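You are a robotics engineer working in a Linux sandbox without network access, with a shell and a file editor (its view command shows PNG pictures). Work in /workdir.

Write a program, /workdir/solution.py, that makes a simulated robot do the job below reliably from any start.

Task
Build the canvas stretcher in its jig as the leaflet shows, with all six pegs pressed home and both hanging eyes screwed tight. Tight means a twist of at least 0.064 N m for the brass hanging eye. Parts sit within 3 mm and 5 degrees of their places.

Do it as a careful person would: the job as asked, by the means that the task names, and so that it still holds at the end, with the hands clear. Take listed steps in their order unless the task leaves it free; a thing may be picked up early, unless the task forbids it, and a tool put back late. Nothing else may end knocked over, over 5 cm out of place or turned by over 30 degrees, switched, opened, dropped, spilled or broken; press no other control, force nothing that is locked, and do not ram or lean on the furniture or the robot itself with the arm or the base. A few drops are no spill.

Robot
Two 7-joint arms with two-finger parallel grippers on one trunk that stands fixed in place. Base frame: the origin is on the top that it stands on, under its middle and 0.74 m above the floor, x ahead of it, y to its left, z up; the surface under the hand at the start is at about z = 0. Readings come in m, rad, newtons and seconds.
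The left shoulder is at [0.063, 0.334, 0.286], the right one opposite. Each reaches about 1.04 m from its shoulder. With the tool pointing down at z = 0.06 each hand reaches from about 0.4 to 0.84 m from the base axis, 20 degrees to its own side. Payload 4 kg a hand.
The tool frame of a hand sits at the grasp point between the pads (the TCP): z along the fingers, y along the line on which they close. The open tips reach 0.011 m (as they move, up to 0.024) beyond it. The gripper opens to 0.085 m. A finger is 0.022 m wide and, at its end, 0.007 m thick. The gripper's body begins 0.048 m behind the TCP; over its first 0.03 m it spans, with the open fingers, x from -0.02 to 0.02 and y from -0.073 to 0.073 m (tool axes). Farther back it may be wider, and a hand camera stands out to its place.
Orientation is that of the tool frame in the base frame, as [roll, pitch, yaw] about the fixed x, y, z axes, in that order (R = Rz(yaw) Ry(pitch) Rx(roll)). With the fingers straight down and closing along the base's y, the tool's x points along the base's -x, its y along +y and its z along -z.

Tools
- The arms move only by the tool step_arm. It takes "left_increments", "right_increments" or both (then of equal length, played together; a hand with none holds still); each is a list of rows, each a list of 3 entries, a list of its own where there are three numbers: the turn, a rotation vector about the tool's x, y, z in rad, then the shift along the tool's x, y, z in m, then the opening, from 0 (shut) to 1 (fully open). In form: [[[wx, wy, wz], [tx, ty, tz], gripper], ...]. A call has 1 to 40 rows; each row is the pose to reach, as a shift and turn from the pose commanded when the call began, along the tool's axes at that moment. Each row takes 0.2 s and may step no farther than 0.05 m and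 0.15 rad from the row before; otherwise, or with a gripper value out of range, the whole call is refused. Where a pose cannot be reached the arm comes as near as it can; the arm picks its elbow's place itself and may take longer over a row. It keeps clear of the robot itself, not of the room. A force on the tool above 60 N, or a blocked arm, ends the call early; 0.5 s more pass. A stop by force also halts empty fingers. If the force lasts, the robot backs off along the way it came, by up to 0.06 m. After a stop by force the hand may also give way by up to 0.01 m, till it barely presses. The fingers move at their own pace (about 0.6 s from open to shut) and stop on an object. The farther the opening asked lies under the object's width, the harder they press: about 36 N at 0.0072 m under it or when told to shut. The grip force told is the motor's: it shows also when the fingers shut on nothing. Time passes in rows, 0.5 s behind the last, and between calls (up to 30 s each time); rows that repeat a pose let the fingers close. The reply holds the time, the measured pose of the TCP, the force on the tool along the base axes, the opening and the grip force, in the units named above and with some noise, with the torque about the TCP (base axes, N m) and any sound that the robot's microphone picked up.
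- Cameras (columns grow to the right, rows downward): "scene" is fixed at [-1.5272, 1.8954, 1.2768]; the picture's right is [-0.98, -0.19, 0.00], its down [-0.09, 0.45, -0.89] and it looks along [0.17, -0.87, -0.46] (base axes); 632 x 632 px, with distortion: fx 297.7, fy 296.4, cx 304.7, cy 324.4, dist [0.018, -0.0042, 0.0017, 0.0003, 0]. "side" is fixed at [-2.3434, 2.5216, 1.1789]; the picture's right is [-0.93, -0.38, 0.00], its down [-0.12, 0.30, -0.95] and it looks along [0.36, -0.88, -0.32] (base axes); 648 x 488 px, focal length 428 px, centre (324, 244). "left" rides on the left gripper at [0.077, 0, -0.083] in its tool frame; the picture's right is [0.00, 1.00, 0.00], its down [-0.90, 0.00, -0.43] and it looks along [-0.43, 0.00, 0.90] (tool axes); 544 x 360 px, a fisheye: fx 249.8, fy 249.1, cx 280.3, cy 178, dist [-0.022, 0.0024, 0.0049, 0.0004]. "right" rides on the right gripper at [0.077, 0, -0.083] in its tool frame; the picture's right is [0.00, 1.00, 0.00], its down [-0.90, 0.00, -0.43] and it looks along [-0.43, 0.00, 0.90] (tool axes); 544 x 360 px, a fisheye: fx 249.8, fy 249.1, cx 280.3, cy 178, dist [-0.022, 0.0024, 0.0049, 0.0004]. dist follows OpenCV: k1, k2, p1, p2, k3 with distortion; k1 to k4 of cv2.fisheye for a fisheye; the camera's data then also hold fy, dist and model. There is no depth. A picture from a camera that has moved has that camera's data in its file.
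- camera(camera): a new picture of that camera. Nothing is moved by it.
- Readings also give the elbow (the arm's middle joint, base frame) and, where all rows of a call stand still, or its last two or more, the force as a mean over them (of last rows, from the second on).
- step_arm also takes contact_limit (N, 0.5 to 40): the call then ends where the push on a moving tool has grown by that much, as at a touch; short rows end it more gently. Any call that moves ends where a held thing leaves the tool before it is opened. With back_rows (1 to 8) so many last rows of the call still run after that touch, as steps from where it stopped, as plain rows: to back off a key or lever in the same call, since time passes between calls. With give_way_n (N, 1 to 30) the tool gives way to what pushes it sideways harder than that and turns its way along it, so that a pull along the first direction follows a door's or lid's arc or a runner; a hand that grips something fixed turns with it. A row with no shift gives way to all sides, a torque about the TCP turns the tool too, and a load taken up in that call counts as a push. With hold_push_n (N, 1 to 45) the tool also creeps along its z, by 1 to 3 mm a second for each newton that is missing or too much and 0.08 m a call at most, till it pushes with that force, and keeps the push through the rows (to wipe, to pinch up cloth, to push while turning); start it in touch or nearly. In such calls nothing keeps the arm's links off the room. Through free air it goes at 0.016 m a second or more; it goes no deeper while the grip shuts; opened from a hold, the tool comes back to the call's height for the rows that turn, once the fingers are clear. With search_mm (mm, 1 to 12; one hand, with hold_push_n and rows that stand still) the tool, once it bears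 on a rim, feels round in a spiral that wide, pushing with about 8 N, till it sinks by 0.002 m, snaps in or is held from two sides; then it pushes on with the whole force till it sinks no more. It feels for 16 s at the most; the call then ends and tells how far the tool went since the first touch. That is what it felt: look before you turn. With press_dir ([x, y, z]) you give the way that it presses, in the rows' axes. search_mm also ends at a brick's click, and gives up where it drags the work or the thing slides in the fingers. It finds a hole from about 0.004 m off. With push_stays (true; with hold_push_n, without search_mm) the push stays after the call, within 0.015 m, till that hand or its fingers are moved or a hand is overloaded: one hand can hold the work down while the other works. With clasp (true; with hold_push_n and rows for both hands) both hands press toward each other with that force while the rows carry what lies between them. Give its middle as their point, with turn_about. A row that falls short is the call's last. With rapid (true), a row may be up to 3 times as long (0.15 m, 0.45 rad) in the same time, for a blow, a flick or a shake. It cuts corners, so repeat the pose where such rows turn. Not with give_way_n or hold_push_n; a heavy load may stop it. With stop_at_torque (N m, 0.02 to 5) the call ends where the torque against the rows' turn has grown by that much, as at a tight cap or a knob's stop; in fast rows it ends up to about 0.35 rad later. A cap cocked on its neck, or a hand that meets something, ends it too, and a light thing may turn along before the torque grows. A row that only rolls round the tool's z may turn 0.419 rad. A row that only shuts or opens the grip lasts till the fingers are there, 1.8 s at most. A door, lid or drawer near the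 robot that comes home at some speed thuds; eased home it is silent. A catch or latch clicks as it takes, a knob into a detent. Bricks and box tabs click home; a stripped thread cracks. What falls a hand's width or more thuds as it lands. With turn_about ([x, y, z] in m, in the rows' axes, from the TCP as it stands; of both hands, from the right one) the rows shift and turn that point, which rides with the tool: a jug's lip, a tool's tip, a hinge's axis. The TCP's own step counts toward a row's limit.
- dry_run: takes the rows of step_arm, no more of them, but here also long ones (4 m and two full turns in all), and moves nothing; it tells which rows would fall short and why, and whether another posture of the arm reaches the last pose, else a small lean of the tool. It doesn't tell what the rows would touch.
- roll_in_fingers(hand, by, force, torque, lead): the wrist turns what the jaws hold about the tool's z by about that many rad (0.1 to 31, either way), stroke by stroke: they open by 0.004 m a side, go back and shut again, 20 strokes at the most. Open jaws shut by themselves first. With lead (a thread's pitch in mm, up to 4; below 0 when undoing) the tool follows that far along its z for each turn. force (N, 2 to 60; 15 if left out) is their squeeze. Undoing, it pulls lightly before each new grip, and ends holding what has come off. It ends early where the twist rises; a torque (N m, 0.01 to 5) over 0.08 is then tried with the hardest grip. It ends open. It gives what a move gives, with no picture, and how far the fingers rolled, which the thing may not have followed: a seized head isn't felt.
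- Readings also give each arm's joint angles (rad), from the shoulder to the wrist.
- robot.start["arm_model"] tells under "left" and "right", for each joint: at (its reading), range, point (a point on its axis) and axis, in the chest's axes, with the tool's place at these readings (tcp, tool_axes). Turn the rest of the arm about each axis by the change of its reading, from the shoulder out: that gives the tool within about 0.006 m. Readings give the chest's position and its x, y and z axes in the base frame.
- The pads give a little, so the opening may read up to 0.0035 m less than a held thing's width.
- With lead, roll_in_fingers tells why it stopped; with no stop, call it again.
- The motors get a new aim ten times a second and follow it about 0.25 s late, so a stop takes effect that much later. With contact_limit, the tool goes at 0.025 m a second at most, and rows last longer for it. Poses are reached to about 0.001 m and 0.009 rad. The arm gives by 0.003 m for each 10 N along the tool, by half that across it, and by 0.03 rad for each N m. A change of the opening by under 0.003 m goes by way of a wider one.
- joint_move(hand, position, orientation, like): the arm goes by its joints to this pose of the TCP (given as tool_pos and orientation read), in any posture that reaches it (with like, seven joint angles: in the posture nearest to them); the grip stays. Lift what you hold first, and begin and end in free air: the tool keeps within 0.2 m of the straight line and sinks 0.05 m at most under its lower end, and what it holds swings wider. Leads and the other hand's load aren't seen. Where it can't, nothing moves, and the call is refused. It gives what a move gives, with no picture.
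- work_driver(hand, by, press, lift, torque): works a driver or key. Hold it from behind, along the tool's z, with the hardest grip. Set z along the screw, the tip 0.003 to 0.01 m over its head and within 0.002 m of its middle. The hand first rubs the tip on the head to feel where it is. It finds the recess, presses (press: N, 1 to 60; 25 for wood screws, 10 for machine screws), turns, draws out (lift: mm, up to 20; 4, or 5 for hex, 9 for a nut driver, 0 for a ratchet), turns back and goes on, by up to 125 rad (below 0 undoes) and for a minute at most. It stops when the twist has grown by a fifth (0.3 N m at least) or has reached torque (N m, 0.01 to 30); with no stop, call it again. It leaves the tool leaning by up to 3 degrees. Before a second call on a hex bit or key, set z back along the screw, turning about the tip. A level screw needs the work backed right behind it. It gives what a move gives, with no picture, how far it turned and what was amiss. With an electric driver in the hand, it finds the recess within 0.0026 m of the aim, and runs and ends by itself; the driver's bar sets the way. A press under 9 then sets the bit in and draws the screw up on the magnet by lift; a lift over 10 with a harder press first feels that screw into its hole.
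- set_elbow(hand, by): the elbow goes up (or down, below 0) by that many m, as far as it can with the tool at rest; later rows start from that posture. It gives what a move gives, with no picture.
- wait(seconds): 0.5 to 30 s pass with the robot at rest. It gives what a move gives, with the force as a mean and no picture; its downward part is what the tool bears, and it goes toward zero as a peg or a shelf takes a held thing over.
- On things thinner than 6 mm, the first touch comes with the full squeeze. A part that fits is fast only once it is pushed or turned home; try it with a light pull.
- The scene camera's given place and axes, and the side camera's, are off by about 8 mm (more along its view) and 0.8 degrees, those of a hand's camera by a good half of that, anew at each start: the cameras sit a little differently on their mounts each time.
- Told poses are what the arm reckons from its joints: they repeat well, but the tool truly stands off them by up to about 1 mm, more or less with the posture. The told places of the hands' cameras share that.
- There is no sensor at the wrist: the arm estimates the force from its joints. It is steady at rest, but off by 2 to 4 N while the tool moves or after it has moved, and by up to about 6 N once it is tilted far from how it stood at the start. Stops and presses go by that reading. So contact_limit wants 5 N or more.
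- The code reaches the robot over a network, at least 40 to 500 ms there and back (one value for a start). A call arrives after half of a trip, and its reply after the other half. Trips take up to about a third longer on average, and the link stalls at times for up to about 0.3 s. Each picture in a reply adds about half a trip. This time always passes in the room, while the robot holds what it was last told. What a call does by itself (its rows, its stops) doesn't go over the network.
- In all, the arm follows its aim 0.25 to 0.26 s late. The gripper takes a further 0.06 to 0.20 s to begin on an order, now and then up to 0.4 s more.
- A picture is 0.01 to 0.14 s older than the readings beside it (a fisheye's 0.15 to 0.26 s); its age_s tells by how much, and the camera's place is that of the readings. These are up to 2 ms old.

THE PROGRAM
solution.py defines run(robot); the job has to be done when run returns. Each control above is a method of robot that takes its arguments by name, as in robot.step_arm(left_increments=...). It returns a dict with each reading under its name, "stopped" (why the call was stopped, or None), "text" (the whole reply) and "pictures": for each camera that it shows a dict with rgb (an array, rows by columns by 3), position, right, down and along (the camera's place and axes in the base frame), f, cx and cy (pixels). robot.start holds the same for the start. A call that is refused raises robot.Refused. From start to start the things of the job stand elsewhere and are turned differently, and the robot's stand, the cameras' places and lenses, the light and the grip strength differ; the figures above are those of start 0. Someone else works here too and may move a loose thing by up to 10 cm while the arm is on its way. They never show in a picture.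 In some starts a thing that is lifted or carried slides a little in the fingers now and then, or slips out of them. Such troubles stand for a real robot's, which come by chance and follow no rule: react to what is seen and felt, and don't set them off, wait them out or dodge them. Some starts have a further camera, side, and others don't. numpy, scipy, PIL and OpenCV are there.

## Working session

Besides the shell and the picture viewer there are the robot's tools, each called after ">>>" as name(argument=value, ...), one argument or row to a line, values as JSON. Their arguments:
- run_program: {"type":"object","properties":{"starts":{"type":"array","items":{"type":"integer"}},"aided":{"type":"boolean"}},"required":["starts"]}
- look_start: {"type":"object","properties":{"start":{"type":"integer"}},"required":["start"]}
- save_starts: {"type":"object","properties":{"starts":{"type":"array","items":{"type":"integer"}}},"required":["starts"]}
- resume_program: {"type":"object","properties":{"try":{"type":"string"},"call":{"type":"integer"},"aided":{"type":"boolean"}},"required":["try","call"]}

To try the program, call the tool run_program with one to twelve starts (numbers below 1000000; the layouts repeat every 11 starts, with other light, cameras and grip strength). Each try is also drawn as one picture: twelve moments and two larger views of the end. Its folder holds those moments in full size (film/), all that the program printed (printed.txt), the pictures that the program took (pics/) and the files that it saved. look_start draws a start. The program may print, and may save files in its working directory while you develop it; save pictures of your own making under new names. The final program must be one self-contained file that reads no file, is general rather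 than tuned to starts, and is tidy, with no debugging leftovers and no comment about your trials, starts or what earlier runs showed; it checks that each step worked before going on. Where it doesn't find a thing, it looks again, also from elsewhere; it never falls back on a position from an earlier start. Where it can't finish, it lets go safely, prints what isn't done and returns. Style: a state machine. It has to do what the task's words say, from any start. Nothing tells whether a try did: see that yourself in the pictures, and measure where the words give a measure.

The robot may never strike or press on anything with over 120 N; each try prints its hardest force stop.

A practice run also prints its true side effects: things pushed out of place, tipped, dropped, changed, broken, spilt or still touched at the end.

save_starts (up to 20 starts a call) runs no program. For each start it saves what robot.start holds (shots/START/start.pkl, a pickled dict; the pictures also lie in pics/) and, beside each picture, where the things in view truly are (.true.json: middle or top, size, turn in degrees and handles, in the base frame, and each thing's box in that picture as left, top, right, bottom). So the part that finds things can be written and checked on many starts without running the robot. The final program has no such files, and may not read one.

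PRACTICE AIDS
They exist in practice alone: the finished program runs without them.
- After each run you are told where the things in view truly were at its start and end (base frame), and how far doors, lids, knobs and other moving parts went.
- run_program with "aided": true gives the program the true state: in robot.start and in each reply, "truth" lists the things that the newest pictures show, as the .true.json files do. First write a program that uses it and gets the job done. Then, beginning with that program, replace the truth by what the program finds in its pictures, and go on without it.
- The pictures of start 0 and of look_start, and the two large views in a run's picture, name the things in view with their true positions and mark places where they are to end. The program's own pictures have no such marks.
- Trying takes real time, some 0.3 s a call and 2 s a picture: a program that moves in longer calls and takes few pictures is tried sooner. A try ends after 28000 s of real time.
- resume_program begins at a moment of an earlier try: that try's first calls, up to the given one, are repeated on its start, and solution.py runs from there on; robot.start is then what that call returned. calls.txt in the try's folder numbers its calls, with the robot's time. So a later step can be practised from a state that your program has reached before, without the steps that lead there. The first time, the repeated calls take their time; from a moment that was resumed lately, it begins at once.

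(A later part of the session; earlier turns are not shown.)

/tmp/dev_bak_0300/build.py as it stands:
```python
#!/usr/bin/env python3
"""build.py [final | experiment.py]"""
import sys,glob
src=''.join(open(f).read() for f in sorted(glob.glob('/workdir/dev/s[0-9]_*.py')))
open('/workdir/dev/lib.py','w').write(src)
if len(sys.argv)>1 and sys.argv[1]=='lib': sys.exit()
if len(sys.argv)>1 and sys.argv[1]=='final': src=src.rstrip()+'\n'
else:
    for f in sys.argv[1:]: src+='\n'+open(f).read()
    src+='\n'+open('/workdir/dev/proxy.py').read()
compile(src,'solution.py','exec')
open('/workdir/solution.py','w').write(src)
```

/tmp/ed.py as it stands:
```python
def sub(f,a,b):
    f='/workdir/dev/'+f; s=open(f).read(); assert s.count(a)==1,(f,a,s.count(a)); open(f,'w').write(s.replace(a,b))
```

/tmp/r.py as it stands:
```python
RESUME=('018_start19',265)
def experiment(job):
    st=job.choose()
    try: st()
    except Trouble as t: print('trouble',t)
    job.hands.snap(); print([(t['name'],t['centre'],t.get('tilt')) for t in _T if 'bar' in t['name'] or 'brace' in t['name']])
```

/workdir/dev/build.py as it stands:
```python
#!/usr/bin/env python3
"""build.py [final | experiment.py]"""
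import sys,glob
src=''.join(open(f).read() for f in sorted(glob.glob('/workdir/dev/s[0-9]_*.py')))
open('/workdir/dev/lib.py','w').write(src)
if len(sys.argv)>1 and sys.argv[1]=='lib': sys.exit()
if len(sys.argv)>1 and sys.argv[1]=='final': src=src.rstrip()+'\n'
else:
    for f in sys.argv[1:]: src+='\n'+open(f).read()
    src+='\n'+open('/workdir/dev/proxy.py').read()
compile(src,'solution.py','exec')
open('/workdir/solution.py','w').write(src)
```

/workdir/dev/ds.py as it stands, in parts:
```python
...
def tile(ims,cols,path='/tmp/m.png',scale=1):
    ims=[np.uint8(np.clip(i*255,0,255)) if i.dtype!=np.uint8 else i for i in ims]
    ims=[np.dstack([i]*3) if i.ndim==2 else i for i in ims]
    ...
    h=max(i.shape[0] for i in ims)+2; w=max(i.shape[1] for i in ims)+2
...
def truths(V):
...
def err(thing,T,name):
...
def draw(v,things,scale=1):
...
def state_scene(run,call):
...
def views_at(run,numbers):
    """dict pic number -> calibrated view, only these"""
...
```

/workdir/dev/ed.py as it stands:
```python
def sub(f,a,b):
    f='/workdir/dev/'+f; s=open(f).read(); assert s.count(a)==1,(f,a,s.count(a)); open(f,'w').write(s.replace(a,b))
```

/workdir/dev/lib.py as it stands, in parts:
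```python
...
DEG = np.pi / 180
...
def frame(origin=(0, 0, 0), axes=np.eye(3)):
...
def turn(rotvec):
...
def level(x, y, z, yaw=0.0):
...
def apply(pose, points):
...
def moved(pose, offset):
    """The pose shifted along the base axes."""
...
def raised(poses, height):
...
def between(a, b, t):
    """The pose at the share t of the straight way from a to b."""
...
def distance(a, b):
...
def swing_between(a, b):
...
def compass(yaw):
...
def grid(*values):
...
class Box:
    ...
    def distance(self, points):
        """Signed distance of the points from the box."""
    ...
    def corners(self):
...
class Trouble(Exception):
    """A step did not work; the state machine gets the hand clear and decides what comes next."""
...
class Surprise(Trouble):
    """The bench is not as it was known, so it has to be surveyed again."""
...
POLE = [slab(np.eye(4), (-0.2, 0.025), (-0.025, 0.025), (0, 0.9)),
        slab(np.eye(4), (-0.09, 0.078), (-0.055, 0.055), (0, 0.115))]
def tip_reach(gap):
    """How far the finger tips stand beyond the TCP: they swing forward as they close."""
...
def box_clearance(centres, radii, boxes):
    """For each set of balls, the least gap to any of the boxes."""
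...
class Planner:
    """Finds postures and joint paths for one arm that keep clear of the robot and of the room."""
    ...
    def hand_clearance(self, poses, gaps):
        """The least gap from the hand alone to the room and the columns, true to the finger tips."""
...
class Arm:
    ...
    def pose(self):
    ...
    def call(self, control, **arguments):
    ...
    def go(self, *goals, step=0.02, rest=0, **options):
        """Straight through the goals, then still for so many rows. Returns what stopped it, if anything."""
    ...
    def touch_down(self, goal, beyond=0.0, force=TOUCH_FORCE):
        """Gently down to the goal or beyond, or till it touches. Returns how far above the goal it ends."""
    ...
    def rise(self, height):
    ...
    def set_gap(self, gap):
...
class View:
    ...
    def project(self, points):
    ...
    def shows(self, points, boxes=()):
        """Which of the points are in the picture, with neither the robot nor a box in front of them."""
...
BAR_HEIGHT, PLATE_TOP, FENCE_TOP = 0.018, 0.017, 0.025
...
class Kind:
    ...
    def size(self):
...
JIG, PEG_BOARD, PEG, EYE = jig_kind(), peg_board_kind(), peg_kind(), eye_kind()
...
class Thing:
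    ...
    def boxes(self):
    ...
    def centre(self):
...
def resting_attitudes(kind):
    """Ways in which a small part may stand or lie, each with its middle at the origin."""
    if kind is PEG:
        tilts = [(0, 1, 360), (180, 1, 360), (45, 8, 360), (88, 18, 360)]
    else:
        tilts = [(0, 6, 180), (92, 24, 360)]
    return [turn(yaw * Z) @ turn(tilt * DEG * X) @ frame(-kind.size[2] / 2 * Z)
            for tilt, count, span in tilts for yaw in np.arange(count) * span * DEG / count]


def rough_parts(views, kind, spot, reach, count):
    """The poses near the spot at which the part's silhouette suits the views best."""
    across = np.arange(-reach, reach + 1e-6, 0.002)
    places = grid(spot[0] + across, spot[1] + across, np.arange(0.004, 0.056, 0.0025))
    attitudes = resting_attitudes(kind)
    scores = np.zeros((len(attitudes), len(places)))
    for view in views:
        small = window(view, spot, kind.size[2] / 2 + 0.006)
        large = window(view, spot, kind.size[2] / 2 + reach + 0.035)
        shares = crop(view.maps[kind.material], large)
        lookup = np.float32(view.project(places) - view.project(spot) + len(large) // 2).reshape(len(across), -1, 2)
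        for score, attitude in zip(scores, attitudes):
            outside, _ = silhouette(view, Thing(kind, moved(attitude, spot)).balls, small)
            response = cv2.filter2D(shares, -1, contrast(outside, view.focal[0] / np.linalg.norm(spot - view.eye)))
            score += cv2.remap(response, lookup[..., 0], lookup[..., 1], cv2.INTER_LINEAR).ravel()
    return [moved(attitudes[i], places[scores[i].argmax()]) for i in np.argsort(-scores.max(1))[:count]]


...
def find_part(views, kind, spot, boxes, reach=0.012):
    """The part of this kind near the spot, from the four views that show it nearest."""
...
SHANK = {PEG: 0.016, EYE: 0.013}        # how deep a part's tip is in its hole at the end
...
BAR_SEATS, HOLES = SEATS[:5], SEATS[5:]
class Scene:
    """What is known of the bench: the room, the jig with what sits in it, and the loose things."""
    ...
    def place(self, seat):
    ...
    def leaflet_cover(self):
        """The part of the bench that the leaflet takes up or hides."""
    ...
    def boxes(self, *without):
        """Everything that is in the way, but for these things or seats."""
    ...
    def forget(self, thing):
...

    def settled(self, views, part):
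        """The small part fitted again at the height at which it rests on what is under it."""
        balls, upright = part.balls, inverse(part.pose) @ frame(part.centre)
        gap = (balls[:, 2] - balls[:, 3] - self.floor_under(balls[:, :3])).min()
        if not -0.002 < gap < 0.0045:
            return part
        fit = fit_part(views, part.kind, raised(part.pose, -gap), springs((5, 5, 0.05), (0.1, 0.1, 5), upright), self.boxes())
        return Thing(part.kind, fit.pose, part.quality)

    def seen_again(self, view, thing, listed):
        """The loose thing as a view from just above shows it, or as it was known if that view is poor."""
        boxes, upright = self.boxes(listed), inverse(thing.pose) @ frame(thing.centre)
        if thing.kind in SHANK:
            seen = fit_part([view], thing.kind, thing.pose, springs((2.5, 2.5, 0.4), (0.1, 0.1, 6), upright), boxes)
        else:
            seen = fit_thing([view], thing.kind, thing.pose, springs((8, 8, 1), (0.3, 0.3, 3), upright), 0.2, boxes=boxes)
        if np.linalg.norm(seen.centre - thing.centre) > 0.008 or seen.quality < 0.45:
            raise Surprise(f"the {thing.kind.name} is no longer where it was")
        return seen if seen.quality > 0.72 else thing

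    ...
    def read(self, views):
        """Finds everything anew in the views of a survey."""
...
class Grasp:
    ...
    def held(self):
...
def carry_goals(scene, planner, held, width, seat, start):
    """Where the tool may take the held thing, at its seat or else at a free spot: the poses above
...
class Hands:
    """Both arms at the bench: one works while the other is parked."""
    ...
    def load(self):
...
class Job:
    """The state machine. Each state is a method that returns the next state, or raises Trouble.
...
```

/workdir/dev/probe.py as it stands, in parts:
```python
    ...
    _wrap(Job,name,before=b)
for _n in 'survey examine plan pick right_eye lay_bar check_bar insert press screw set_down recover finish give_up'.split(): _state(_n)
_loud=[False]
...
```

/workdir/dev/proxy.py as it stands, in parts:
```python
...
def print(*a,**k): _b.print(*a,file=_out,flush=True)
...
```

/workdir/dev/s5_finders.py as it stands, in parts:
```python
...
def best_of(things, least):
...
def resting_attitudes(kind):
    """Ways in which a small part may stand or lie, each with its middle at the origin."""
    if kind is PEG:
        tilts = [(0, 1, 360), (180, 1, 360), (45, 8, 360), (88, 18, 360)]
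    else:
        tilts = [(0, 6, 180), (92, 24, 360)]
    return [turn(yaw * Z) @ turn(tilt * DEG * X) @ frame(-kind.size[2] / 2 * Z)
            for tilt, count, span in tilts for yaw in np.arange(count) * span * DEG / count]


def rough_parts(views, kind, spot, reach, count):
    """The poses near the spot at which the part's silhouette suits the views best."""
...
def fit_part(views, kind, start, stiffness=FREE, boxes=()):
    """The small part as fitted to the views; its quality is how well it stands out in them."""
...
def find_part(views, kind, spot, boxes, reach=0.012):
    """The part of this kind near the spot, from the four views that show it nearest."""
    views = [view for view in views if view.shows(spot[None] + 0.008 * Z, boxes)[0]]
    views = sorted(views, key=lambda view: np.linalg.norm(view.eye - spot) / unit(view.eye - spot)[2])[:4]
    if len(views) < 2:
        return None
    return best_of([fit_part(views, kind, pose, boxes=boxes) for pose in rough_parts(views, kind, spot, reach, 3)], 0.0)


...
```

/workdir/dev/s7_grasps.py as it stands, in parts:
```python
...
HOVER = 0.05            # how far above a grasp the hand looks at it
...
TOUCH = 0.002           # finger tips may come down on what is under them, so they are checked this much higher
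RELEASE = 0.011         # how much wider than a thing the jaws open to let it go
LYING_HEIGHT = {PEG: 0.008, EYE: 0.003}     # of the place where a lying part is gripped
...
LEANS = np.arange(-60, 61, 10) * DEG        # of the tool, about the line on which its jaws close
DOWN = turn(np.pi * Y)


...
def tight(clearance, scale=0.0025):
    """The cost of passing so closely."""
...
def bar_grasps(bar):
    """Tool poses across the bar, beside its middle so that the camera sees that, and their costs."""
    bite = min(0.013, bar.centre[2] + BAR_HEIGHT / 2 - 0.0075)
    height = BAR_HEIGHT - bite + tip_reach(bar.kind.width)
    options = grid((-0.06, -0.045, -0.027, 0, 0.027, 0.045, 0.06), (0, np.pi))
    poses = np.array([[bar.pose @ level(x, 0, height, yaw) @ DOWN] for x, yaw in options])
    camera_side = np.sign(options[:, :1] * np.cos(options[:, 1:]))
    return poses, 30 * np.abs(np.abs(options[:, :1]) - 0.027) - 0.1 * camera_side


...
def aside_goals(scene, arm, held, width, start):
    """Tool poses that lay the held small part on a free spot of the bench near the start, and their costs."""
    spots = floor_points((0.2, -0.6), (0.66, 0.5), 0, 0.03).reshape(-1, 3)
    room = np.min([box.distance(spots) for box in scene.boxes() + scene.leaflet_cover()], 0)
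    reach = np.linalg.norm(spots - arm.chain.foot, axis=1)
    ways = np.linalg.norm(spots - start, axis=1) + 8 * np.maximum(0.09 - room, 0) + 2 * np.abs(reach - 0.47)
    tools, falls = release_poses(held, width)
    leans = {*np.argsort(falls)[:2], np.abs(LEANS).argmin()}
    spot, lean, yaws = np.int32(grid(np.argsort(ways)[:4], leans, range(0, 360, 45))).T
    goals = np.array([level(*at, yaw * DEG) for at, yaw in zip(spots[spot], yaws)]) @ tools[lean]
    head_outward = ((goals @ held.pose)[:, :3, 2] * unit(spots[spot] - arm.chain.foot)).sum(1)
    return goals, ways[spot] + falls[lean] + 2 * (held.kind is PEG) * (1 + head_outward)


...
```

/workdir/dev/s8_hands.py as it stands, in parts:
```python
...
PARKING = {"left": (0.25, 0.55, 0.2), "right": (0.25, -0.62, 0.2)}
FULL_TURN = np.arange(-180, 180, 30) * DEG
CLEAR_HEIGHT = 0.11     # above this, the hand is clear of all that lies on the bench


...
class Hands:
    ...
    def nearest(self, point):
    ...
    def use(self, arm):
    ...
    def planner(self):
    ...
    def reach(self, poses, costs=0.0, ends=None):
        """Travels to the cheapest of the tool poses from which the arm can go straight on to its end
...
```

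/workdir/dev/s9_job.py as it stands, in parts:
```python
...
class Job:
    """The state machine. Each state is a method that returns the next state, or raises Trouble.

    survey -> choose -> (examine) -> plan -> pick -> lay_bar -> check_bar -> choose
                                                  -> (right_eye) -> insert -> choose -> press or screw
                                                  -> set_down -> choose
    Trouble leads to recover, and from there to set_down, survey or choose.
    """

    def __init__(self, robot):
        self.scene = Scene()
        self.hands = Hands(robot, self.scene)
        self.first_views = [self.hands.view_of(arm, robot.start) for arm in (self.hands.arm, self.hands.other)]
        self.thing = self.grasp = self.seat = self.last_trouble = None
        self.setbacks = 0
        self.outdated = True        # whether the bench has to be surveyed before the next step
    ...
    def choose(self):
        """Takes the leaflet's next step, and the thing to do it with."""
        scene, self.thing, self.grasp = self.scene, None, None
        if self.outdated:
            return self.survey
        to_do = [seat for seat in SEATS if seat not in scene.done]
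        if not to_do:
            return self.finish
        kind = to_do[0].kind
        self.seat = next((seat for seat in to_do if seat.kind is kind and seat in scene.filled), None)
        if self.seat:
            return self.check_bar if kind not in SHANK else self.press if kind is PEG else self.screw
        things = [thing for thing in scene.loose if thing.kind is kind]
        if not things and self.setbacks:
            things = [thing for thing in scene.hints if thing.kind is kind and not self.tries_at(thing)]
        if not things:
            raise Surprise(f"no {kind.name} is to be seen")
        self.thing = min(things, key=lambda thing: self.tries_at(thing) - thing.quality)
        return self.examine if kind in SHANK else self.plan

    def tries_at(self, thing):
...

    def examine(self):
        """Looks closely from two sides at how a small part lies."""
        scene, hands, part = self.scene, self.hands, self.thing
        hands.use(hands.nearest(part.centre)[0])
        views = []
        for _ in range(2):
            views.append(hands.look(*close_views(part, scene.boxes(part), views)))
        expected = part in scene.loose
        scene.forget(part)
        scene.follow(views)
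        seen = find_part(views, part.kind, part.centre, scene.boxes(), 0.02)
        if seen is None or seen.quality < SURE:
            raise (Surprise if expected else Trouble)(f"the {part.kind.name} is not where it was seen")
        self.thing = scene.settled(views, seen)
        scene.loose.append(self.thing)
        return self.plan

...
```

```bash
cd /workdir; dev/py - <<'E'
from ed import sub
sub('s7_grasps.py','''    """Tool poses across the bar, beside its middle so that the camera sees that, and their costs."""
    bite = min(0.013, bar.centre[2] + BAR_HEIGHT / 2 - 0.0075)
    height = BAR_HEIGHT - bite + tip_reach(bar.kind.width)
    options = grid((-0.06, -0.045, -0.027, 0, 0.027, 0.045, 0.06), (0, np.pi))
    poses = np.array([[bar.pose @ level(x, 0, height, yaw) @ DOWN] for x, yaw in options])
    camera_side = np.sign(options[:, :1] * np.cos(options[:, 1:]))
    return poses, 30 * np.abs(np.abs(options[:, :1]) - 0.027) - 0.1 * camera_side
''','''    """Tool poses across the bar, beside its middle so that the camera sees that, and their costs."""
    bites = np.array([min(0.013, bar.centre[2] + BAR_HEIGHT / 2 - 0.0075), 0.008])
    heights = BAR_HEIGHT - bites + tip_reach(bar.kind.width)
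    options = grid((-0.06, -0.045, -0.027, 0, 0.027, 0.045, 0.06), (0, np.pi))
    poses = np.array([[bar.pose @ level(x, 0, height, yaw) @ DOWN for height in heights] for x, yaw in options])
    camera_side = np.sign(options[:, :1] * np.cos(options[:, 1:]))
    return poses, 30 * np.abs(np.abs(options[:, :1]) - 0.027) - 0.1 * camera_side + [0, 2.5]
''')
s=open('/workdir/dev/s7_grasps.py').read()
s=s.rstrip('\n')+'''


def plan_drag(scene, planner, thing):
    """The level shift that gives the thing most room, the tool poses that set the shut finger tips
    on its top for that, and their costs."""
    balls, ways = thing.balls, DRAG * np.array([compass(yaw) for yaw in FULL_TURN])
    walls = [box for box in planner.boxes + scene.leaflet_cover() + POLE if box.corners()[:, 2].max() > thing.bottom + 0.005]
    room = sum(np.minimum(box_clearance(balls[:, :3] + share * ways[:, None], balls[:, 3], walls), 0.03) for share in (0.2, 0.6, 1))
    way = ways[np.argmax(room - 0.2 * np.abs(np.linalg.norm(thing.centre + ways - planner.chain.foot, axis=1) - EASY_REACH))]
    tops = balls[:, :3] + balls[:, 3:] * Z
    top = tops[tops[:, 2].argmax()] if thing.kind in SHANK else apply(thing.pose, BAR_HEIGHT * Z)
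    options = grid(FULL_TURN, (0, -0.008, 0.008), (0, -0.005, 0.005))
    poses = np.array([level(*top, yaw) @ frame((x, y, tip_reach(0))) @ DOWN for yaw, x, y in options])
    costs = 150 * np.abs(options[:, 1:]).sum(1) + tight(np.minimum(*[planner.hand_clearance(moved(poses, shift), [0]) for shift in (0 * way, way)]))
    return way, poses[np.isfinite(costs)], costs[np.isfinite(costs)]
'''
s=s.replace("2 * np.abs(reach - 0.47)","2 * np.abs(reach - EASY_REACH)")
s=s.replace('''RELEASE = 0.011 ''','''DRAG = 0.04             # how far a thing is dragged that cannot be gripped where it lies
EASY_REACH = 0.47       # from its foot, where an arm is most nimble
RELEASE = 0.011 ''')
s=s.replace('''DOWN = turn(np.pi * Y)
''','''FULL_TURN = np.arange(-180, 180, 30) * DEG
DOWN = turn(np.pi * Y)
''')
open('/workdir/dev/s7_grasps.py','w').write(s)
sub('s8_hands.py','''FULL_TURN = np.arange(-180, 180, 30) * DEG
''','')
sub('s9_job.py','''        return self.examine if kind in SHANK else self.plan
''','''        if self.tries_at(self.thing) % 3 == 2 and not (kind in SHANK and self.thing.pose[2, 2] > 0.9):
            return self.drag
        return self.examine if kind in SHANK else self.plan
''')
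sub('s9_job.py','''    def examine(self):''','''    def drag(self):
        """Slides a thing that was twice tried in vain to where it has more room."""
        hands, thing = self.hands, self.thing
        hands.use(hands.nearest(thing.centre)[0])
        arm = hands.arm
        arm.set_gap(0)
        way, goals, costs = plan_drag(self.scene, Planner(arm, hands.other, self.scene.boxes(thing), 0), thing)
        goal = goals[hands.reach(raised(goals, HOVER), costs, goals)]
        if arm.touch_down(goal, 0.004) > 0.005:
            raise Surprise(f"something is in the way at the {thing.kind.name}")
        arm.go(moved(arm.aim, way), step=0.004, hold_push_n=8)
        arm.rise(HOVER)
        self.tried_spots.append(thing.centre)
        return self.survey

    def examine(self):''')
sub('s9_job.py','''    survey -> choose -> (examine) -> plan -> pick -> lay_bar -> check_bar -> choose
                                                  -> (right_eye) -> insert -> choose -> press or screw
                                                  -> set_down -> choose
''','''    survey -> choose -> (examine) -> plan -> pick -> lay_bar -> check_bar -> choose
                                                  -> (right_eye) -> insert -> choose -> press or screw
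                                                  -> set_down -> choose
                     -> drag -> survey
''')
sub('s5_finders.py','tilts = [(0, 6, 180), (92, 24, 360)]','tilts = [(0, 6, 180), (50, 12, 360), (92, 24, 360), (135, 12, 360)]')
sub('s5_finders.py','''    return best_of([fit_part(views, kind, pose, boxes=boxes) for pose in rough_parts(views, kind, spot, reach, 3)], 0.0)
''','''    fits = [fit_part(views, kind, pose, boxes=boxes) for pose in rough_parts(views, kind, spot, reach, 3)]
    return best_of([fit for fit in fits if fit.bottom > -0.005], 0.0)
''')
sub('probe.py',"'survey examine","'survey drag examine")
E
grep -n "examined\|TROUBLE\|== examine" runs/022_start39/out.txt | tail -22 | cut -c1-170; grep -n -B6 "no longer" runs/022_start42/out.txt | cut -c1-170
```

```text
702:!! TROUBLE the fingers missed the eye
705:== examine t 760.5 call 424 right seat None
712:    examined eye q0.92 [ 517.9 -142.1    2.3] yaw158.7 tilt98.6 | err [-0.1 -0.1 -1.7] true yaw 159 tilt 97
845:== examine t 982.2 call 500 right seat None
854:    examined eye q0.74 [ 223.9 -512.2   18.9] yaw35.8 tilt4.7 | err [0.9 0.8 2.9] true yaw 36 tilt 137
864:!! TROUBLE the eye is no longer where it was
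903:== examine t 1104.2 call 556 left seat None
911:    examined eye q0.72 [ 217.6 -516.8    4.2] yaw34.0 tilt1.7 | err [ -5.4  -3.8 -11.8] true yaw 36 tilt 137
921:!! TROUBLE the eye is no longer where it was
962:== examine t 1218.3 call 610 left seat None
970:    examined eye q0.72 [ 218.3 -516.1    4.6] yaw34.8 tilt1.9 | err [ -4.7  -3.1 -11.4] true yaw 36 tilt 137
984:!! TROUBLE something is in the way at the eye
1023:== examine t 1348.3 call 666 left seat None
1031:    examined eye q0.73 [ 217.1 -517.1    4.3] yaw35.5 tilt1.3 | err [ -4.9  -4.1 -11.7] true yaw 37 tilt 135
1041:!! TROUBLE the eye is no longer where it was
1080:== examine t 1464.0 call 720 left seat None
1088:    examined eye q0.73 [ 217.3 -517.     4.2] yaw35.2 tilt1.7 | err [ -4.7  -4.  -11.8] true yaw 37 tilt 135
1107:!! TROUBLE the fingers missed the eye
1110:== examine t 1513.6 call 738 right seat None
1117:    examined eye q0.87 [ 211.5 -496.7    4.3] yaw-20.7 tilt97.6 | err [-0.5 -0.7  0.3] true yaw -20 tilt 97
1141:== examine t 1552.5 call 758 right seat None
1148:    examined eye q0.94 [ 381.4 -599.5    4.5] yaw1.6 tilt99.3 | err [ 0.4 -0.5  0.5] true yaw 1 tilt 97
483-== pick t 564.7 call 302 right seat 8
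484-  #303 step_arm r  t 572.5 [0.1822, -0.4261, 0.0756] F [-1.3, 4.2, 2.5] M [-0.58, 0.11, -0.62] gap 0.03 0.0
485-  #304 joint_move r  t 576.3 [0.2196, -0.3714, 0.0883] F [-0.1, -0.6, 0.2] M [0.01, -0.08, -0.23] gap 0.03 0.0
486-  #306 camera r pic 45
487-    seen_again
488-    fit peg q0.00 [ 214.9 -367.6   14.4] yaw-1.2 tilt0.0 | err [ 78.9 -19.6   6.4] true yaw 76 tilt 90 moved [-0.  -0.2  0. ]
489:pick: the peg is no longer where it was
490:!! TROUBLE the peg is no longer where it was
--
547-  #358 step_arm r  t 702.4 [0.1673, -0.2908, 0.0672] F [1.6, -2.8, -2.1] M [0.0, 0.36, -0.48] gap 0.0304 0.0
548-  #359 joint_move r  t 707.4 [0.1588, -0.3296, 0.1248] F [1.2, -1.8, -0.8] M [0.08, 0.19, -0.29] gap 0.0304 0.0
549-  #360 joint_move r  t 710.9 [0.1534, -0.3526, 0.0754] F [-1.5, -1.4, -0.6] M [0.18, -0.17, -0.32] gap 0.0304 0.0
550-  #362 camera r pic 61
551-    seen_again
552-    fit peg q0.00 [ 135.3 -349.2    8.2] yaw76.6 tilt90.8 | err [-0.7 -1.2  0.2] true yaw 76 tilt 90 moved [-0.3 -1.4  0. ]
553:pick: the peg is no longer where it was
554:!! TROUBLE the peg is no longer where it was
```

```bash
cd /workdir; cat > /tmp/s3.py <<'E'
from ds import *
import lib
def picnums(run):
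    L=pickle.load(open(f'/workdir/runs/{run}/log.pkl','rb')); return [i for i,(n,k,r) in enumerate(L) if n=='camera']
run='022_start39'; calls=picnums(run); S=pickle.load(open(f'/workdir/runs/{run}/states.pkl','rb'))
for c0 in (500,556,610,666,720):
    nums=[j for j,c in enumerate(calls) if c>c0][:2]
    V=list(views_at(run,nums).values()); T=truths(V); sc=state_scene(run,c0)
    part=[p for p in sc.loose+sc.hints if p.kind is EYE][0]; sc.forget(part)
    t=time.time(); s=find_part(V,EYE,part.centre,sc.boxes(),0.02); print(nums,round(time.time()-t,1),s and err(s,T,'eye'))
run='022_start42'; V=views_at(run,[61]); v=V[61]; calls=picnums(run); S=pickle.load(open(f'/workdir/runs/{run}/states.pkl','rb'))
sc=state_scene(run,max(k for k in S if k<358)); p=min(sc.loose,key=lambda p:np.linalg.norm(p.centre-[.136,-.348,.008]))
print(v.shows(p.centre[None],sc.boxes(p)),v.shows(p.centre[None]))
tile([draw(v,[p]),v.free],2)
E
dev/py /tmp/s3.py
```

```text
[73, 74] 0.9 eye q0.74 d[1.  0.9 2.9] yaw-0.2 tilt4.7/137
[89, 90] 0.9 eye q0.49 d[-6.9 -6.7 -1.6] yaw-35.3 tilt51.1/137
[105, 106] 0.9 eye q0.50 d[-6.3 -6.3 -1.2] yaw-34.3 tilt49.9/137
[121, 122] 0.9 eye q0.50 d[-6.4 -7.  -1.4] yaw-36.3 tilt51.0/135
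[137, 138] 0.9 eye q0.50 d[-6.4 -7.  -1.7] yaw-35.9 tilt51.8/135
[False] [False]
```

View /tmp/m.png

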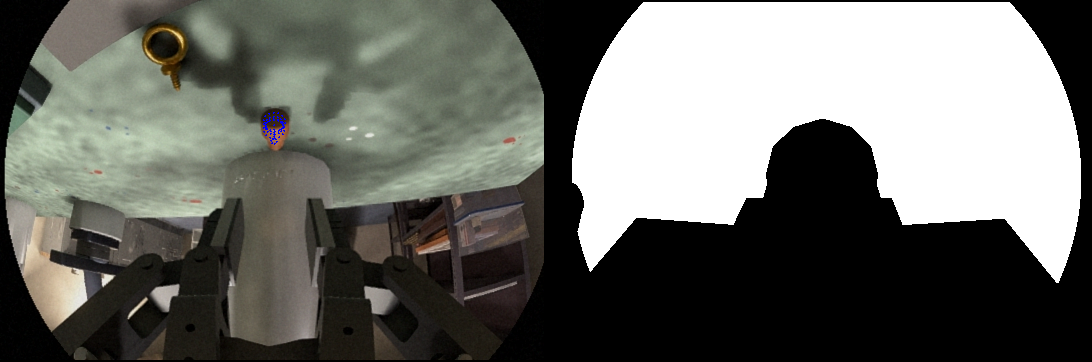

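```bash
cd /workdir; dev/py - <<'E'
from ed import sub
sub('s6_scene.py','''        if thing.kind in SHANK:
            seen = fit_part([view]''','''        if thing.kind in SHANK and not view.shows(thing.centre[None], boxes)[0]:
            return thing
        if thing.kind in SHANK:
            seen = fit_part([view]''')
E
cat > /tmp/s3.py <<'E'
from ds import *
import lib
run='022_start39'; ims=[]
V=views_at(run,[73,74,89,90]); T=truths(list(V.values())); t=[u for u in T if 'eye' in u['name'] and u['tilt']>120][0]; print(t)
c=np.array(t['centre'])
for k,v in V.items():
    p=np.int32(v.project(c)); cr=lambda im: im[max(p[1]-45,0):p[1]+45,p[0]-45:p[0]+45]
    ims+=[cr(v.rgb),cr(v.maps['brass'])]
tile(ims,4,scale=3)
sc=state_scene(run,500)
for pair in ((73,74),(89,90)):
  W=[V[i] for i in pair]
  for tilt in (137,):
    for yaw in (36,216):
      for roll in (0,90):
        st=moved(turn(yaw*DEG*Z)@turn(tilt*DEG*X)@turn(roll*DEG*Z)@frame(-0.019*Z),c)
        f=fit_part(W,EYE,st,boxes=[sc.board.boxes[0]]); print(pair,yaw,roll,err(f,T,'eye'),round(f.bottom,4))
E
dev/py /tmp/s3.py
```

```text
{'name': 'brass hanging eye', 'centre': [0.223, -0.513, 0.016], 'size': [0.022, 0.01, 0.038], 'yaw': 36.0, 'tilt': 137, 'foot_top_z': [-0.005, 0.038]}
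(73, 74) 36 0 eye q0.24 d[ 0.2 -0.4 -0.2] yaw-3.1 tilt141.6/137 0.0005
(73, 74) 36 90 eye q0.23 d[ 0.4 -0.3  0.4] yaw-0.4 tilt142.2/137 -0.0009
(73, 74) 216 0 eye q0.29 d[-0.3  0.7 -0.1] yaw4.7 tilt143.2/137 0.0003
(73, 74) 216 90 eye q0.26 d[-0.8  1.5 -0.5] yaw-1.0 tilt140.3/137 -0.0017
(89, 90) 36 0 eye q0.24 d[ 0.3 -0.6  0.3] yaw-1.8 tilt149.4/137 -0.0003
(89, 90) 36 90 eye q0.32 d[ 0.5 -0.4  0.7] yaw7.5 tilt152.6/137 -0.0014
(89, 90) 216 0 eye q0.35 d[-0.7  0.5  2.5] yaw9.3 tilt137.3/137 0.0041
(89, 90) 216 90 eye q0.37 d[-0.3  1.  -1.6] yaw-16.2 tilt147.1/137 -0.0032
```

View /tmp/m.png

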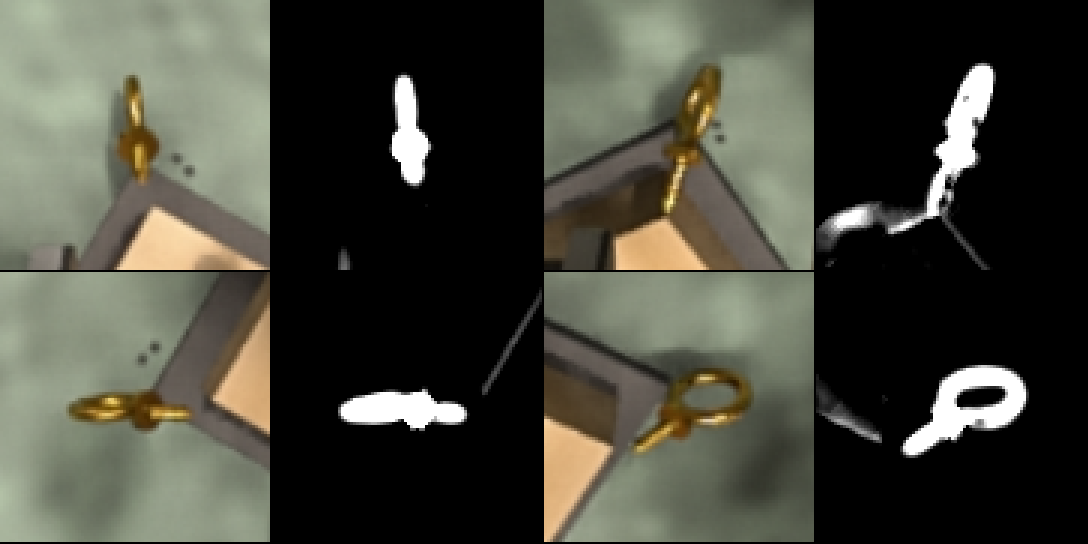

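```bash
cd /workdir; dev/py - <<'E'
from ed import sub
s=open('/workdir/dev/s5_finders.py').read()
a=s.index("    if kind is PEG:\n        tilts"); b=s.index("def rough_parts")
s=s[:a]+'''    if kind is PEG:
        tilts = [(0 * X, 1, 360), (180 * X, 1, 360), (45 * X, 8, 360), (88 * X, 18, 360)]
    else:
        tilts = [(0 * X, 6, 180), (92 * X, 24, 360)] + [(tilt * axis, 12, 360) for tilt in (55, 130) for axis in (X, Y)]
    return [turn(yaw * Z) @ turn(tilt * DEG) @ frame(-kind.size[2] / 2 * Z)
            for tilt, count, span in tilts for yaw in np.arange(count) * span * DEG / count]


'''+s[b:]
open('/workdir/dev/s5_finders.py','w').write(s)
sub('s9_job.py','''        if self.tries_at(self.thing) % 3 == 2 and not (kind in SHANK and self.thing.pose[2, 2] > 0.9):
''','''        if self.tries_at(self.thing) % 3 == 2 and not scene.in_board(self.thing):
''')
sub('s6_scene.py','''    def settled(self''','''    def in_board(self, thing):
        return self.board and thing.kind in SHANK and self.board.boxes[0].distance(thing.pose[:3, 3]) < -0.003

    def settled(self''')
E
cat > /tmp/s3.py <<'E'
from ds import *
import lib
def picnums(run):
    L=pickle.load(open(f'/workdir/runs/{run}/log.pkl','rb')); return [i for i,(n,k,r) in enumerate(L) if n=='camera']
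import re
for run in ('022_start39','022_start42','022_start33','021_start36'):
  calls=picnums(run); S=pickle.load(open(f'/workdir/runs/{run}/states.pkl','rb'))
  txt=open(f'/workdir/runs/{run}/out.txt').read()
  for m in re.finditer(r'== examine t \S+ call (\d+)(?:(?!\n==).)*?examined eye q(\S+) \[\s*(\S+)\s+(\S+)\s+(\S+?)\s*\]',txt,re.S):
    c0=int(m[1]); nums=[j for j,c in enumerate(calls) if c>c0][:2]
    V=list(views_at(run,nums).values()); T=truths(V); sc=state_scene(run,max(k for k in S if k<=c0))
    c=np.array([float(m[i]) for i in (3,4,5)])/1e3
    part=min([p for p in sc.loose+sc.hints if p.kind is EYE],key=lambda p:np.linalg.norm(p.centre-c)); sc.forget(part)
    t=time.time(); s=find_part(V,EYE,part.centre,sc.boxes(),0.02); print(run,nums,m[2],round(time.time()-t,1),s and err(s,T,'eye'),flush=True)
E
dev/py /tmp/s3.py
```

```text
022_start39 [62, 63] 0.86 1.1 eye q0.86 d[-0.8 -0.5 -1.5] yaw-1.5 tilt106.1/113
022_start39 [65, 66] 0.92 1.1 eye q0.92 d[-0.1 -0.1 -1.7] yaw-0.3 tilt98.6/97
022_start39 [73, 74] 0.74 1.2 eye q0.90 d[-0.7 -0.3  0.4] yaw4.7 tilt136.3/137
022_start39 [89, 90] 0.72 1.1 eye q0.95 d[-1.4 -0.6 -0.1] yaw1.3 tilt138.1/137
022_start39 [105, 106] 0.72 1.1 eye q0.96 d[-1.2 -0.4 -0. ] yaw1.0 tilt138.3/137
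022_start39 [121, 122] 0.73 1.2 eye q0.95 d[-0.8 -0.9 -0.2] yaw1.4 tilt136.3/135
022_start39 [137, 138] 0.73 1.1 eye q0.96 d[-0.6 -0.8 -0.3] yaw0.8 tilt136.4/135
022_start39 [140, 141] 0.87 1.2 eye q0.87 d[-0.9 -0.8 -1.5] yaw-0.8 tilt97.6/97
022_start39 [143, 144] 0.94 1.1 eye q0.94 d[ 0.4 -0.6 -0.5] yaw0.5 tilt99.3/97
022_start42 [94, 95] 0.90 1.2 eye q0.90 d[0.3 0.2 1.3] yaw1.0 tilt92.3/87
022_start42 [97, 98] 0.93 1.2 eye q0.93 d[-0.1  0.7 -0.1] yaw0.1 tilt99.3/97
022_start42 [105, 106] 0.89 1.2 eye q0.88 d[ 0.5  1.1 -0.7] yaw-0.5 tilt82.9/83
022_start42 [108, 109] 0.93 1.1 eye q0.93 d[0.8 0.3 0.3] yaw-0.2 tilt96.3/97
022_start33 [100, 101] 0.94 1.0 eye q0.94 d[0.5 0.3 0.3] yaw-0.5 tilt100.4/97
022_start33 [108, 109] 0.92 1.2 eye q0.92 d[ 0.2 -0.5 -0.6] yaw-0.5 tilt98.8/97
022_start33 [111, 112] 0.93 1.1 eye q0.93 d[0.3 0.9 0.5] yaw-0.9 tilt99.6/97
021_start36 [74, 75] 0.94 1.2 eye q0.94 d[0.3 0.2 0.5] yaw0.3 tilt72.2/75
021_start36 [82, 83] 0.88 1.1 eye q0.86 d[ 0.   0.5 -0.2] yaw-0.6 tilt84.3/85
021_start36 [85, 86] 0.94 1.1 eye q0.94 d[ 0.3 -0.6 -0.4] yaw1.8 tilt81.5/84
021_start36 [88, 89] 0.91 1.1 eye q0.91 d[ 0.3 -0.2  0.5] yaw0.1 tilt98.4/97
```

```bash
cd /workdir; cat dev/proxy.py | head -80; cat > dev/stress.py <<'E'
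# ---- development stress test: lets go of things on the way
PATIENCE=60
_rng=np.random.default_rng()
_carry=Hands.carry
def _carry2(self,width,seat):
    kind=self.held.kind
    if seat and not getattr(self.held,'spared',0) and _rng.random()<(DROP_SMALL if kind in SHANK else DROP_BAR) and distance(self.arm.pose,self.scene.place(seat).pose)>0.13:
        hovers,costs,ends=carry_goals(self.scene,self.planner(),self.held,width,seat,self.arm.pose[:3,3])
        target=min(hovers,key=lambda h:swing_between(h,self.arm.pose))
        for _ in range(5):
            t=_rng.uniform(0.05,1); mid=raised(between(self.arm.pose,target,t),0.015)
            try: self.reach(mid[None])
            except NoWay: continue
            print('    DROP',kind.name,'from',(self.load.centre*1e3).round())
            self.arm.set_gap(width+0.006); self.arm.call('wait',seconds=1); self.arm.set_gap(0)
            raise Trouble('test drop')
    return _carry(self,width,seat)
Hands.carry=_carry2
_read3=Scene.read
def _read4(self,views):
    _read3(self,views)
    seen=[]
    for u in _T:
        if ('bar' in u['name'] or 'brace' in u['name']) and 'tilt' in u and u['tilt']>5 and not any(np.linalg.norm(np.subtract(u['centre'],c))<0.01 for c in seen):
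            seen.append(u['centre']); print('    TILTED',u['name'],u['centre'],u['yaw'],u['tilt'])
Scene.read=_read4
if BARS_ONLY:
    _choose=Job.choose
    def choose(self):
        return self.finish if all(s in self.scene.done for s in BAR_SEATS) else _choose(self)
    Job.choose=choose
E
echo "DROP_BAR,DROP_SMALL,BARS_ONLY=0.55,0,True" > /tmp/r.py; python3 dev/build.py dev/probe.py /tmp/r.py dev/stress.py
```

```text
# ---- development harness (not part of the final program)
import pickle as _pickle, time as _time, traceback as _tb, builtins as _b
_out=open('out.txt','w'); _t0=_time.time()
def print(*a,**k): _b.print(*a,file=_out,flush=True)
class _Proxy:
    def __init__(s,r):
        s._r=r; s.start=r.start; s.Refused=r.Refused; s._log=[('start',{},dict(r.start))]; s._n=0; s._st=dict(r.start)
    def __getattr__(s,name):
        def f(**k):
            s._n+=1
            try: r=getattr(s._r,name)(**k)
            except s.Refused as e:
                print('  #%d'%s._n,name,'REFUSED',e,str(k)[:400]); raise
            rr=dict(r)
            if name=='camera' and '_T' in globals(): _T[:]=r.get('truth') or []; _ALL.append(list(_T))
            if 'left_tool_pos' in r: s._st={a:b for a,b in r.items() if a not in('pictures','text','truth')}
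            else: rr['state']=s._st
            s._log.append((name,k,rr))
            h=k.get('hand') or k.get('camera') or ('left' if 'left_increments' in k else 'right' if 'right_increments' in k else getattr(s,'_h','right'))
            s._h=h
            opts={a:round(b,3) if isinstance(b,float) else b for a,b in k.items() if a not in('hand','left_increments','right_increments','like','position','orientation')}
            if name=='wait': pass
            elif 'left_tool_pos' in r:
                print('  #%d'%s._n,name,h[0],opts or '','t',r['time_s'],r[h+'_tool_pos'],'F',r[h+'_ft_force'],'M',r[h+'_moment'],'gap',r[h+'_finger_gap'],r[h+'_grip_force'])
            else: print('  #%d'%s._n,name,h[0],'pic %d'%(sum(n=='camera' for n,_,_ in s._log)-1) if name=='camera' else '')
            known=('time_s','left_','right_','chest','left joints allow','right joints allow','taken','every row')
            for l in r['text'].split('\n'):
                if not l.startswith(known): print('     >>',l[:230])
            return r
        return f
_run=run
def run(robot):
    p=_Proxy(robot)
    try: _run(p)
    except Exception:
        print(_tb.format_exc()); _b.print(_tb.format_exc()[-600:])
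    finally:
        if '_JOB' in globals() and _JOB: _b.print('done %d/13 t=%d'%(len(_JOB[0].scene.done),p._st['time_s']),'; '.join(_TROUBLES)[:400])
        for n,k,r in p._log:
            if n=='start': r['pictures']={a:b for a,b in r['pictures'].items() if a in('left','right')}
        _pickle.dump(p._log,open('log.pkl','wb')); print('real time',round(_time.time()-_t0),'cpu',round(_time.process_time()))
```

>>> run_program(
  starts=[43,41,30,35],
  aided=true,
)

```text
start 43: the program ran to its end; ended at 2718 s after 1229 calls; force stops 0; side effects: none; picture: runs/023_start43/film.png
truly, at the start (base frame, m): long stretcher bar middle [0.347, 0.41, 0.014], turned -22.0 degrees; long stretcher bar middle [0.375, 0.289, 0.015], turned 1.0 degrees; narrow cross brace middle [0.471, 0.245, 0.015], turned -2.0 degrees; short stretcher bar middle [0.319, -0.278, 0.015], turned 2.0 degrees; short stretcher bar middle [0.321, -0.34, 0.015], turned 2.0 degrees; wooden peg middle [0.076, -0.24, 0.014], turned 25.0 degrees; wooden peg middle [0.43, -0.391, 0.023], turned -41.0 degrees; wooden peg middle [0.284, -0.519, 0.008], turned 169.0 degrees; wooden peg middle [0.536, -0.406, 0.014], turned 33.0 degrees; wooden peg middle [0.391, -0.557, 0.014], turned 32.0 degrees; wooden peg middle [0.147, -0.288, 0.014], turned 126.0 degrees; brass hanging eye middle [0.176, -0.46, 0.004], turned -95.0 degrees; brass hanging eye middle [0.205, -0.556, 0.004], turned 142.0 degrees; peg board middle [0.322, -0.375, 0.013], turned -88.0 degrees; stretcher jig middle [0.303, -0.06, 0.013], turned -90.0 degrees; stretcher leaflet middle [0.602, -0.05, 0.133], turned -90.0 degrees
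truly, at the end (base frame, m): long stretcher bar middle [0.402, -0.06, 0.026], turned -90.0 degrees; long stretcher bar middle [0.204, -0.061, 0.026], turned -90.0 degrees; narrow cross brace middle [0.303, -0.06, 0.026], turned 0.0 degrees; short stretcher bar middle [0.303, 0.077, 0.026], turned -180.0 degrees; short stretcher bar middle [0.303, -0.197, 0.026], turned 0.0 degrees; wooden peg middle [0.076, -0.24, 0.014], turned 25.0 degrees; wooden peg middle [0.494, -0.387, 0.008], turned -87.0 degrees; wooden peg middle [0.284, -0.519, 0.008], turned 169.0 degrees; wooden peg middle [0.536, -0.406, 0.014], turned 33.0 degrees; wooden peg middle [0.391, -0.557, 0.014], turned 32.0 degrees; brass hanging eye middle [0.176, -0.46, 0.004], turned -95.0 degrees; brass hanging eye middle [0.205, -0.556, 0.004], turned 142.0 degrees; peg board middle [0.322, -0.375, 0.013], turned -88.0 degrees; basket middle [0.233, -0.86, 0.03], turned -90.0 degrees; inkpot middle [0.083, -0.86, 0.028], turned -70.0 degrees; bar board middle [0.375, 0.289, 0.003], turned -89.0 degrees
truly, parts that move: white picture box inner wall turns from 90 (shut) to 0 (open) degrees: 0 at the start, 0 to 0 on the way, 0 at the end; white picture box front wall turns from 90 (shut) to 0 (open) degrees: -0 at the start, -0 to -0 on the way, -0 at the end
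done 5/13 t=2718 57:test drop; 170:test drop; 226:stopped (right hand): the held thing left the tool; 276:something is in the way at the short bar; 352:stopped (right hand): the held thing left the tool; 484:test drop; 527:no brace is to be seen; 568:no brace is to be seen; 609:no brace is to be seen; 650:no brace is to be seen; 725:no brace is to be seen; 799:something is in the way at the short bar; 842:no short

start 41: the program ran to its end; ended at 1560 s after 741 calls; force stops 0; side effects: none; picture: runs/023_start41/film.png
truly, at the start (base frame, m): long stretcher bar middle [0.361, 0.314, 0.015], turned 9.0 degrees; long stretcher bar middle [0.309, 0.234, 0.015], turned -3.0 degrees; narrow cross brace middle [0.306, 0.17, 0.015], turned -3.0 degrees; short stretcher bar middle [0.303, -0.288, 0.015], turned 0.0 degrees; short stretcher bar middle [0.303, -0.35, 0.015], turned 0.0 degrees; wooden peg middle [0.458, -0.311, 0.014], turned -60.0 degrees; wooden peg middle [0.297, -0.39, 0.02], turned 173.0 degrees; wooden peg middle [0.359, -0.548, 0.014], turned 25.0 degrees; wooden peg middle [0.541, -0.439, 0.014], turned -114.0 degrees; wooden peg middle [0.166, -0.409, 0.01], turned -99.0 degrees; wooden peg middle [0.493, -0.381, 0.014], turned 82.0 degrees; brass hanging eye middle [0.123, -0.465, 0.004], turned 163.0 degrees; brass hanging eye middle [0.136, -0.336, 0.004], turned -175.0 degrees; stretcher jig middle [0.303, -0.06, 0.013], turned -90.0 degrees; peg board middle [0.303, -0.385, 0.013], turned -90.0 degrees; stretcher leaflet middle [0.598, -0.108, 0.133], turned -89.0 degrees
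truly, at the end (base frame, m): long stretcher bar middle [0.402, -0.061, 0.026], turned 90.0 degrees; long stretcher bar middle [0.204, -0.06, 0.026], turned -90.0 degrees; narrow cross brace middle [0.302, -0.061, 0.026], turned 180.0 degrees; short stretcher bar middle [0.303, -0.197, 0.026], turned 0.0 degrees; short stretcher bar middle [0.304, 0.076, 0.026], turned 180.0 degrees; wooden peg middle [0.458, -0.311, 0.014], turned -60.0 degrees; wooden peg middle [0.297, -0.39, 0.02], turned 173.0 degrees; wooden peg middle [0.359, -0.548, 0.014], turned 25.0 degrees; wooden peg middle [0.541, -0.439, 0.014], turned -114.0 degrees; wooden peg middle [0.166, -0.409, 0.01], turned -97.0 degrees; wooden peg middle [0.493, -0.381, 0.014], turned 82.0 degrees; peg board middle [0.303, -0.385, 0.013], turned -90.0 degrees; basket middle [0.233, -0.86, 0.03], turned -90.0 degrees; inkpot middle [0.083, -0.86, 0.028], turned -70.0 degrees; bar board middle [0.309, 0.234, 0.003], turned -93.0 degrees
done 5/13 t=1559 57:test drop; 114:test drop; 171:test drop; 228:test drop; 306:test drop; 444:the long bar has slipped in the fingers; 529:something is in the way at the short bar; 586:test drop; 650:no short bar is to be seen

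start 30: the program ran to its end; ended at 817 s after 411 calls; force stops 0; side effects: none; picture: runs/023_start30/film.png
truly, at the start (base frame, m): long stretcher bar middle [0.361, 0.314, 0.015], turned 9.0 degrees; long stretcher bar middle [0.308, 0.234, 0.015], turned -3.0 degrees; narrow cross brace middle [0.306, 0.17, 0.015], turned -3.0 degrees; short stretcher bar middle [0.303, -0.288, 0.015], turned 0.0 degrees; short stretcher bar middle [0.303, -0.35, 0.015], turned 0.0 degrees; wooden peg middle [0.459, -0.311, 0.014], turned -60.0 degrees; wooden peg middle [0.297, -0.39, 0.02], turned 173.0 degrees; wooden peg middle [0.359, -0.548, 0.014], turned 26.0 degrees; wooden peg middle [0.541, -0.439, 0.014], turned -114.0 degrees; wooden peg middle [0.167, -0.409, 0.01], turned -99.0 degrees; wooden peg middle [0.493, -0.381, 0.014], turned 82.0 degrees; brass hanging eye middle [0.123, -0.465, 0.004], turned 163.0 degrees; brass hanging eye middle [0.136, -0.336, 0.004], turned -175.0 degrees; stretcher jig middle [0.303, -0.06, 0.013], turned -90.0 degrees; stretcher leaflet middle [0.598, -0.108, 0.133], turned -89.0 degrees; peg board middle [0.303, -0.385, 0.013], turned -90.0 degrees
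truly, at the end (base frame, m): long stretcher bar middle [0.204, -0.06, 0.026], turned 90.0 degrees; long stretcher bar middle [0.402, -0.06, 0.026], turned -90.0 degrees; narrow cross brace middle [0.302, -0.061, 0.026], turned 180.0 degrees; short stretcher bar middle [0.302, 0.076, 0.026], turned -180.0 degrees; short stretcher bar middle [0.304, -0.197, 0.026], turned 0.0 degrees; wooden peg middle [0.459, -0.311, 0.014], turned -60.0 degrees; wooden peg middle [0.297, -0.39, 0.02], turned 173.0 degrees; wooden peg middle [0.359, -0.548, 0.014], turned 26.0 degrees; wooden peg middle [0.541, -0.439, 0.014], turned -114.0 degrees; wooden peg middle [0.167, -0.409, 0.01], turned -97.0 degrees; wooden peg middle [0.493, -0.381, 0.014], turned 82.0 degrees; brass hanging eye middle [0.123, -0.465, 0.004], turned 163.0 degrees; peg board middle [0.303, -0.385, 0.013], turned -90.0 degrees; basket middle [0.233, -0.86, 0.03], turned -90.0 degrees; inkpot middle [0.083, -0.86, 0.028], turned -70.0 degrees; bar board middle [0.308, 0.234, 0.003], turned -93.0 degrees
truly, parts that move: white picture box inner wall turns from 90 (shut) to 0 (open) degrees: 0 at the start, 0 to 0 on the way, 0 at the end; white picture box wall top turns from 90 (shut) to 0 (open) degrees: 0 at the start, 0 to 0 on the way, 0 at the end
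done 5/13 t=817 57:test drop; 151:test drop; 208:test drop; 297:test drop

start 35: the program ran to its end; ended at 5860 s after 2532 calls; force stops 0; side effects: none; picture: runs/023_start35/film.png
truly, at the start (base frame, m): long stretcher bar middle [0.4, 0.398, 0.009], turned 1.0 degrees; long stretcher bar middle [0.348, 0.234, 0.015], turned 2.0 degrees; narrow cross brace middle [0.386, 0.192, 0.015], turned -179.0 degrees; short stretcher bar middle [0.353, -0.288, 0.015], turned 0.0 degrees; short stretcher bar middle [0.353, -0.35, 0.015], turned 0.0 degrees; wooden peg middle [0.377, -0.528, 0.007], turned 160.0 degrees; wooden peg middle [0.477, -0.394, 0.02], turned -73.0 degrees; wooden peg middle [0.179, -0.215, 0.014], turned -106.0 degrees; wooden peg middle [0.15, -0.317, 0.014], turned -95.0 degrees; wooden peg middle [0.414, -0.577, 0.014], turned 127.0 degrees; wooden peg middle [0.521, -0.47, 0.014], turned -74.0 degrees; brass hanging eye middle [0.308, -0.475, 0.028], turned 102.0 degrees; brass hanging eye middle [0.482, -0.251, 0.005], turned 110.0 degrees; stretcher jig middle [0.353, -0.06, 0.013], turned -90.0 degrees; stretcher leaflet middle [0.648, -0.069, 0.133], turned -91.0 degrees; peg board middle [0.353, -0.385, 0.013], turned -90.0 degrees
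truly, at the end (base frame, m): long stretcher bar middle [0.358, -0.019, 0.033], turned 81.0 degrees; long stretcher bar middle [0.255, -0.06, 0.026], turned -90.0 degrees; narrow cross brace middle [0.386, 0.189, 0.015], turned -178.0 degrees; short stretcher bar middle [0.353, -0.288, 0.015], turned 0.0 degrees; short stretcher bar middle [0.353, -0.35, 0.015], turned 0.0 degrees; wooden peg middle [0.377, -0.528, 0.007], turned 160.0 degrees; wooden peg middle [0.477, -0.394, 0.02], turned -73.0 degrees; wooden peg middle [0.179, -0.215, 0.014], turned -106.0 degrees; wooden peg middle [0.15, -0.317, 0.014], turned -95.0 degrees; wooden peg middle [0.414, -0.577, 0.014], turned 127.0 degrees; wooden peg middle [0.521, -0.47, 0.014], turned -74.0 degrees; brass hanging eye middle [0.308, -0.475, 0.028], turned 102.0 degrees; brass hanging eye middle [0.482, -0.251, 0.005], turned 110.0 degrees; peg board middle [0.353, -0.385, 0.013], turned -90.0 degrees; basket middle [0.283, -0.86, 0.03], turned -90.0 degrees; inkpot middle [0.133, -0.86, 0.028], turned -70.0 degrees
truly, parts that move: white picture box inner wall turns from 90 (shut) to 0 (open) degrees: 0 at the start, 0 to 0 on the way, 0 at the end
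done 1/13 t=5859 86:test drop; 128:no long bar is to be seen; 170:no long bar is to be seen; 211:no long bar is to be seen; 253:no long bar is to be seen; 294:no long bar is to be seen; 336:no long bar is to be seen; 377:no long bar is to be seen; 418:no long bar is to be seen; 459:no long bar is to be seen; 500:no long bar is to be seen; 541:no long bar is to be seen; 583:no long bar is to be seen; 624:no long ba
```

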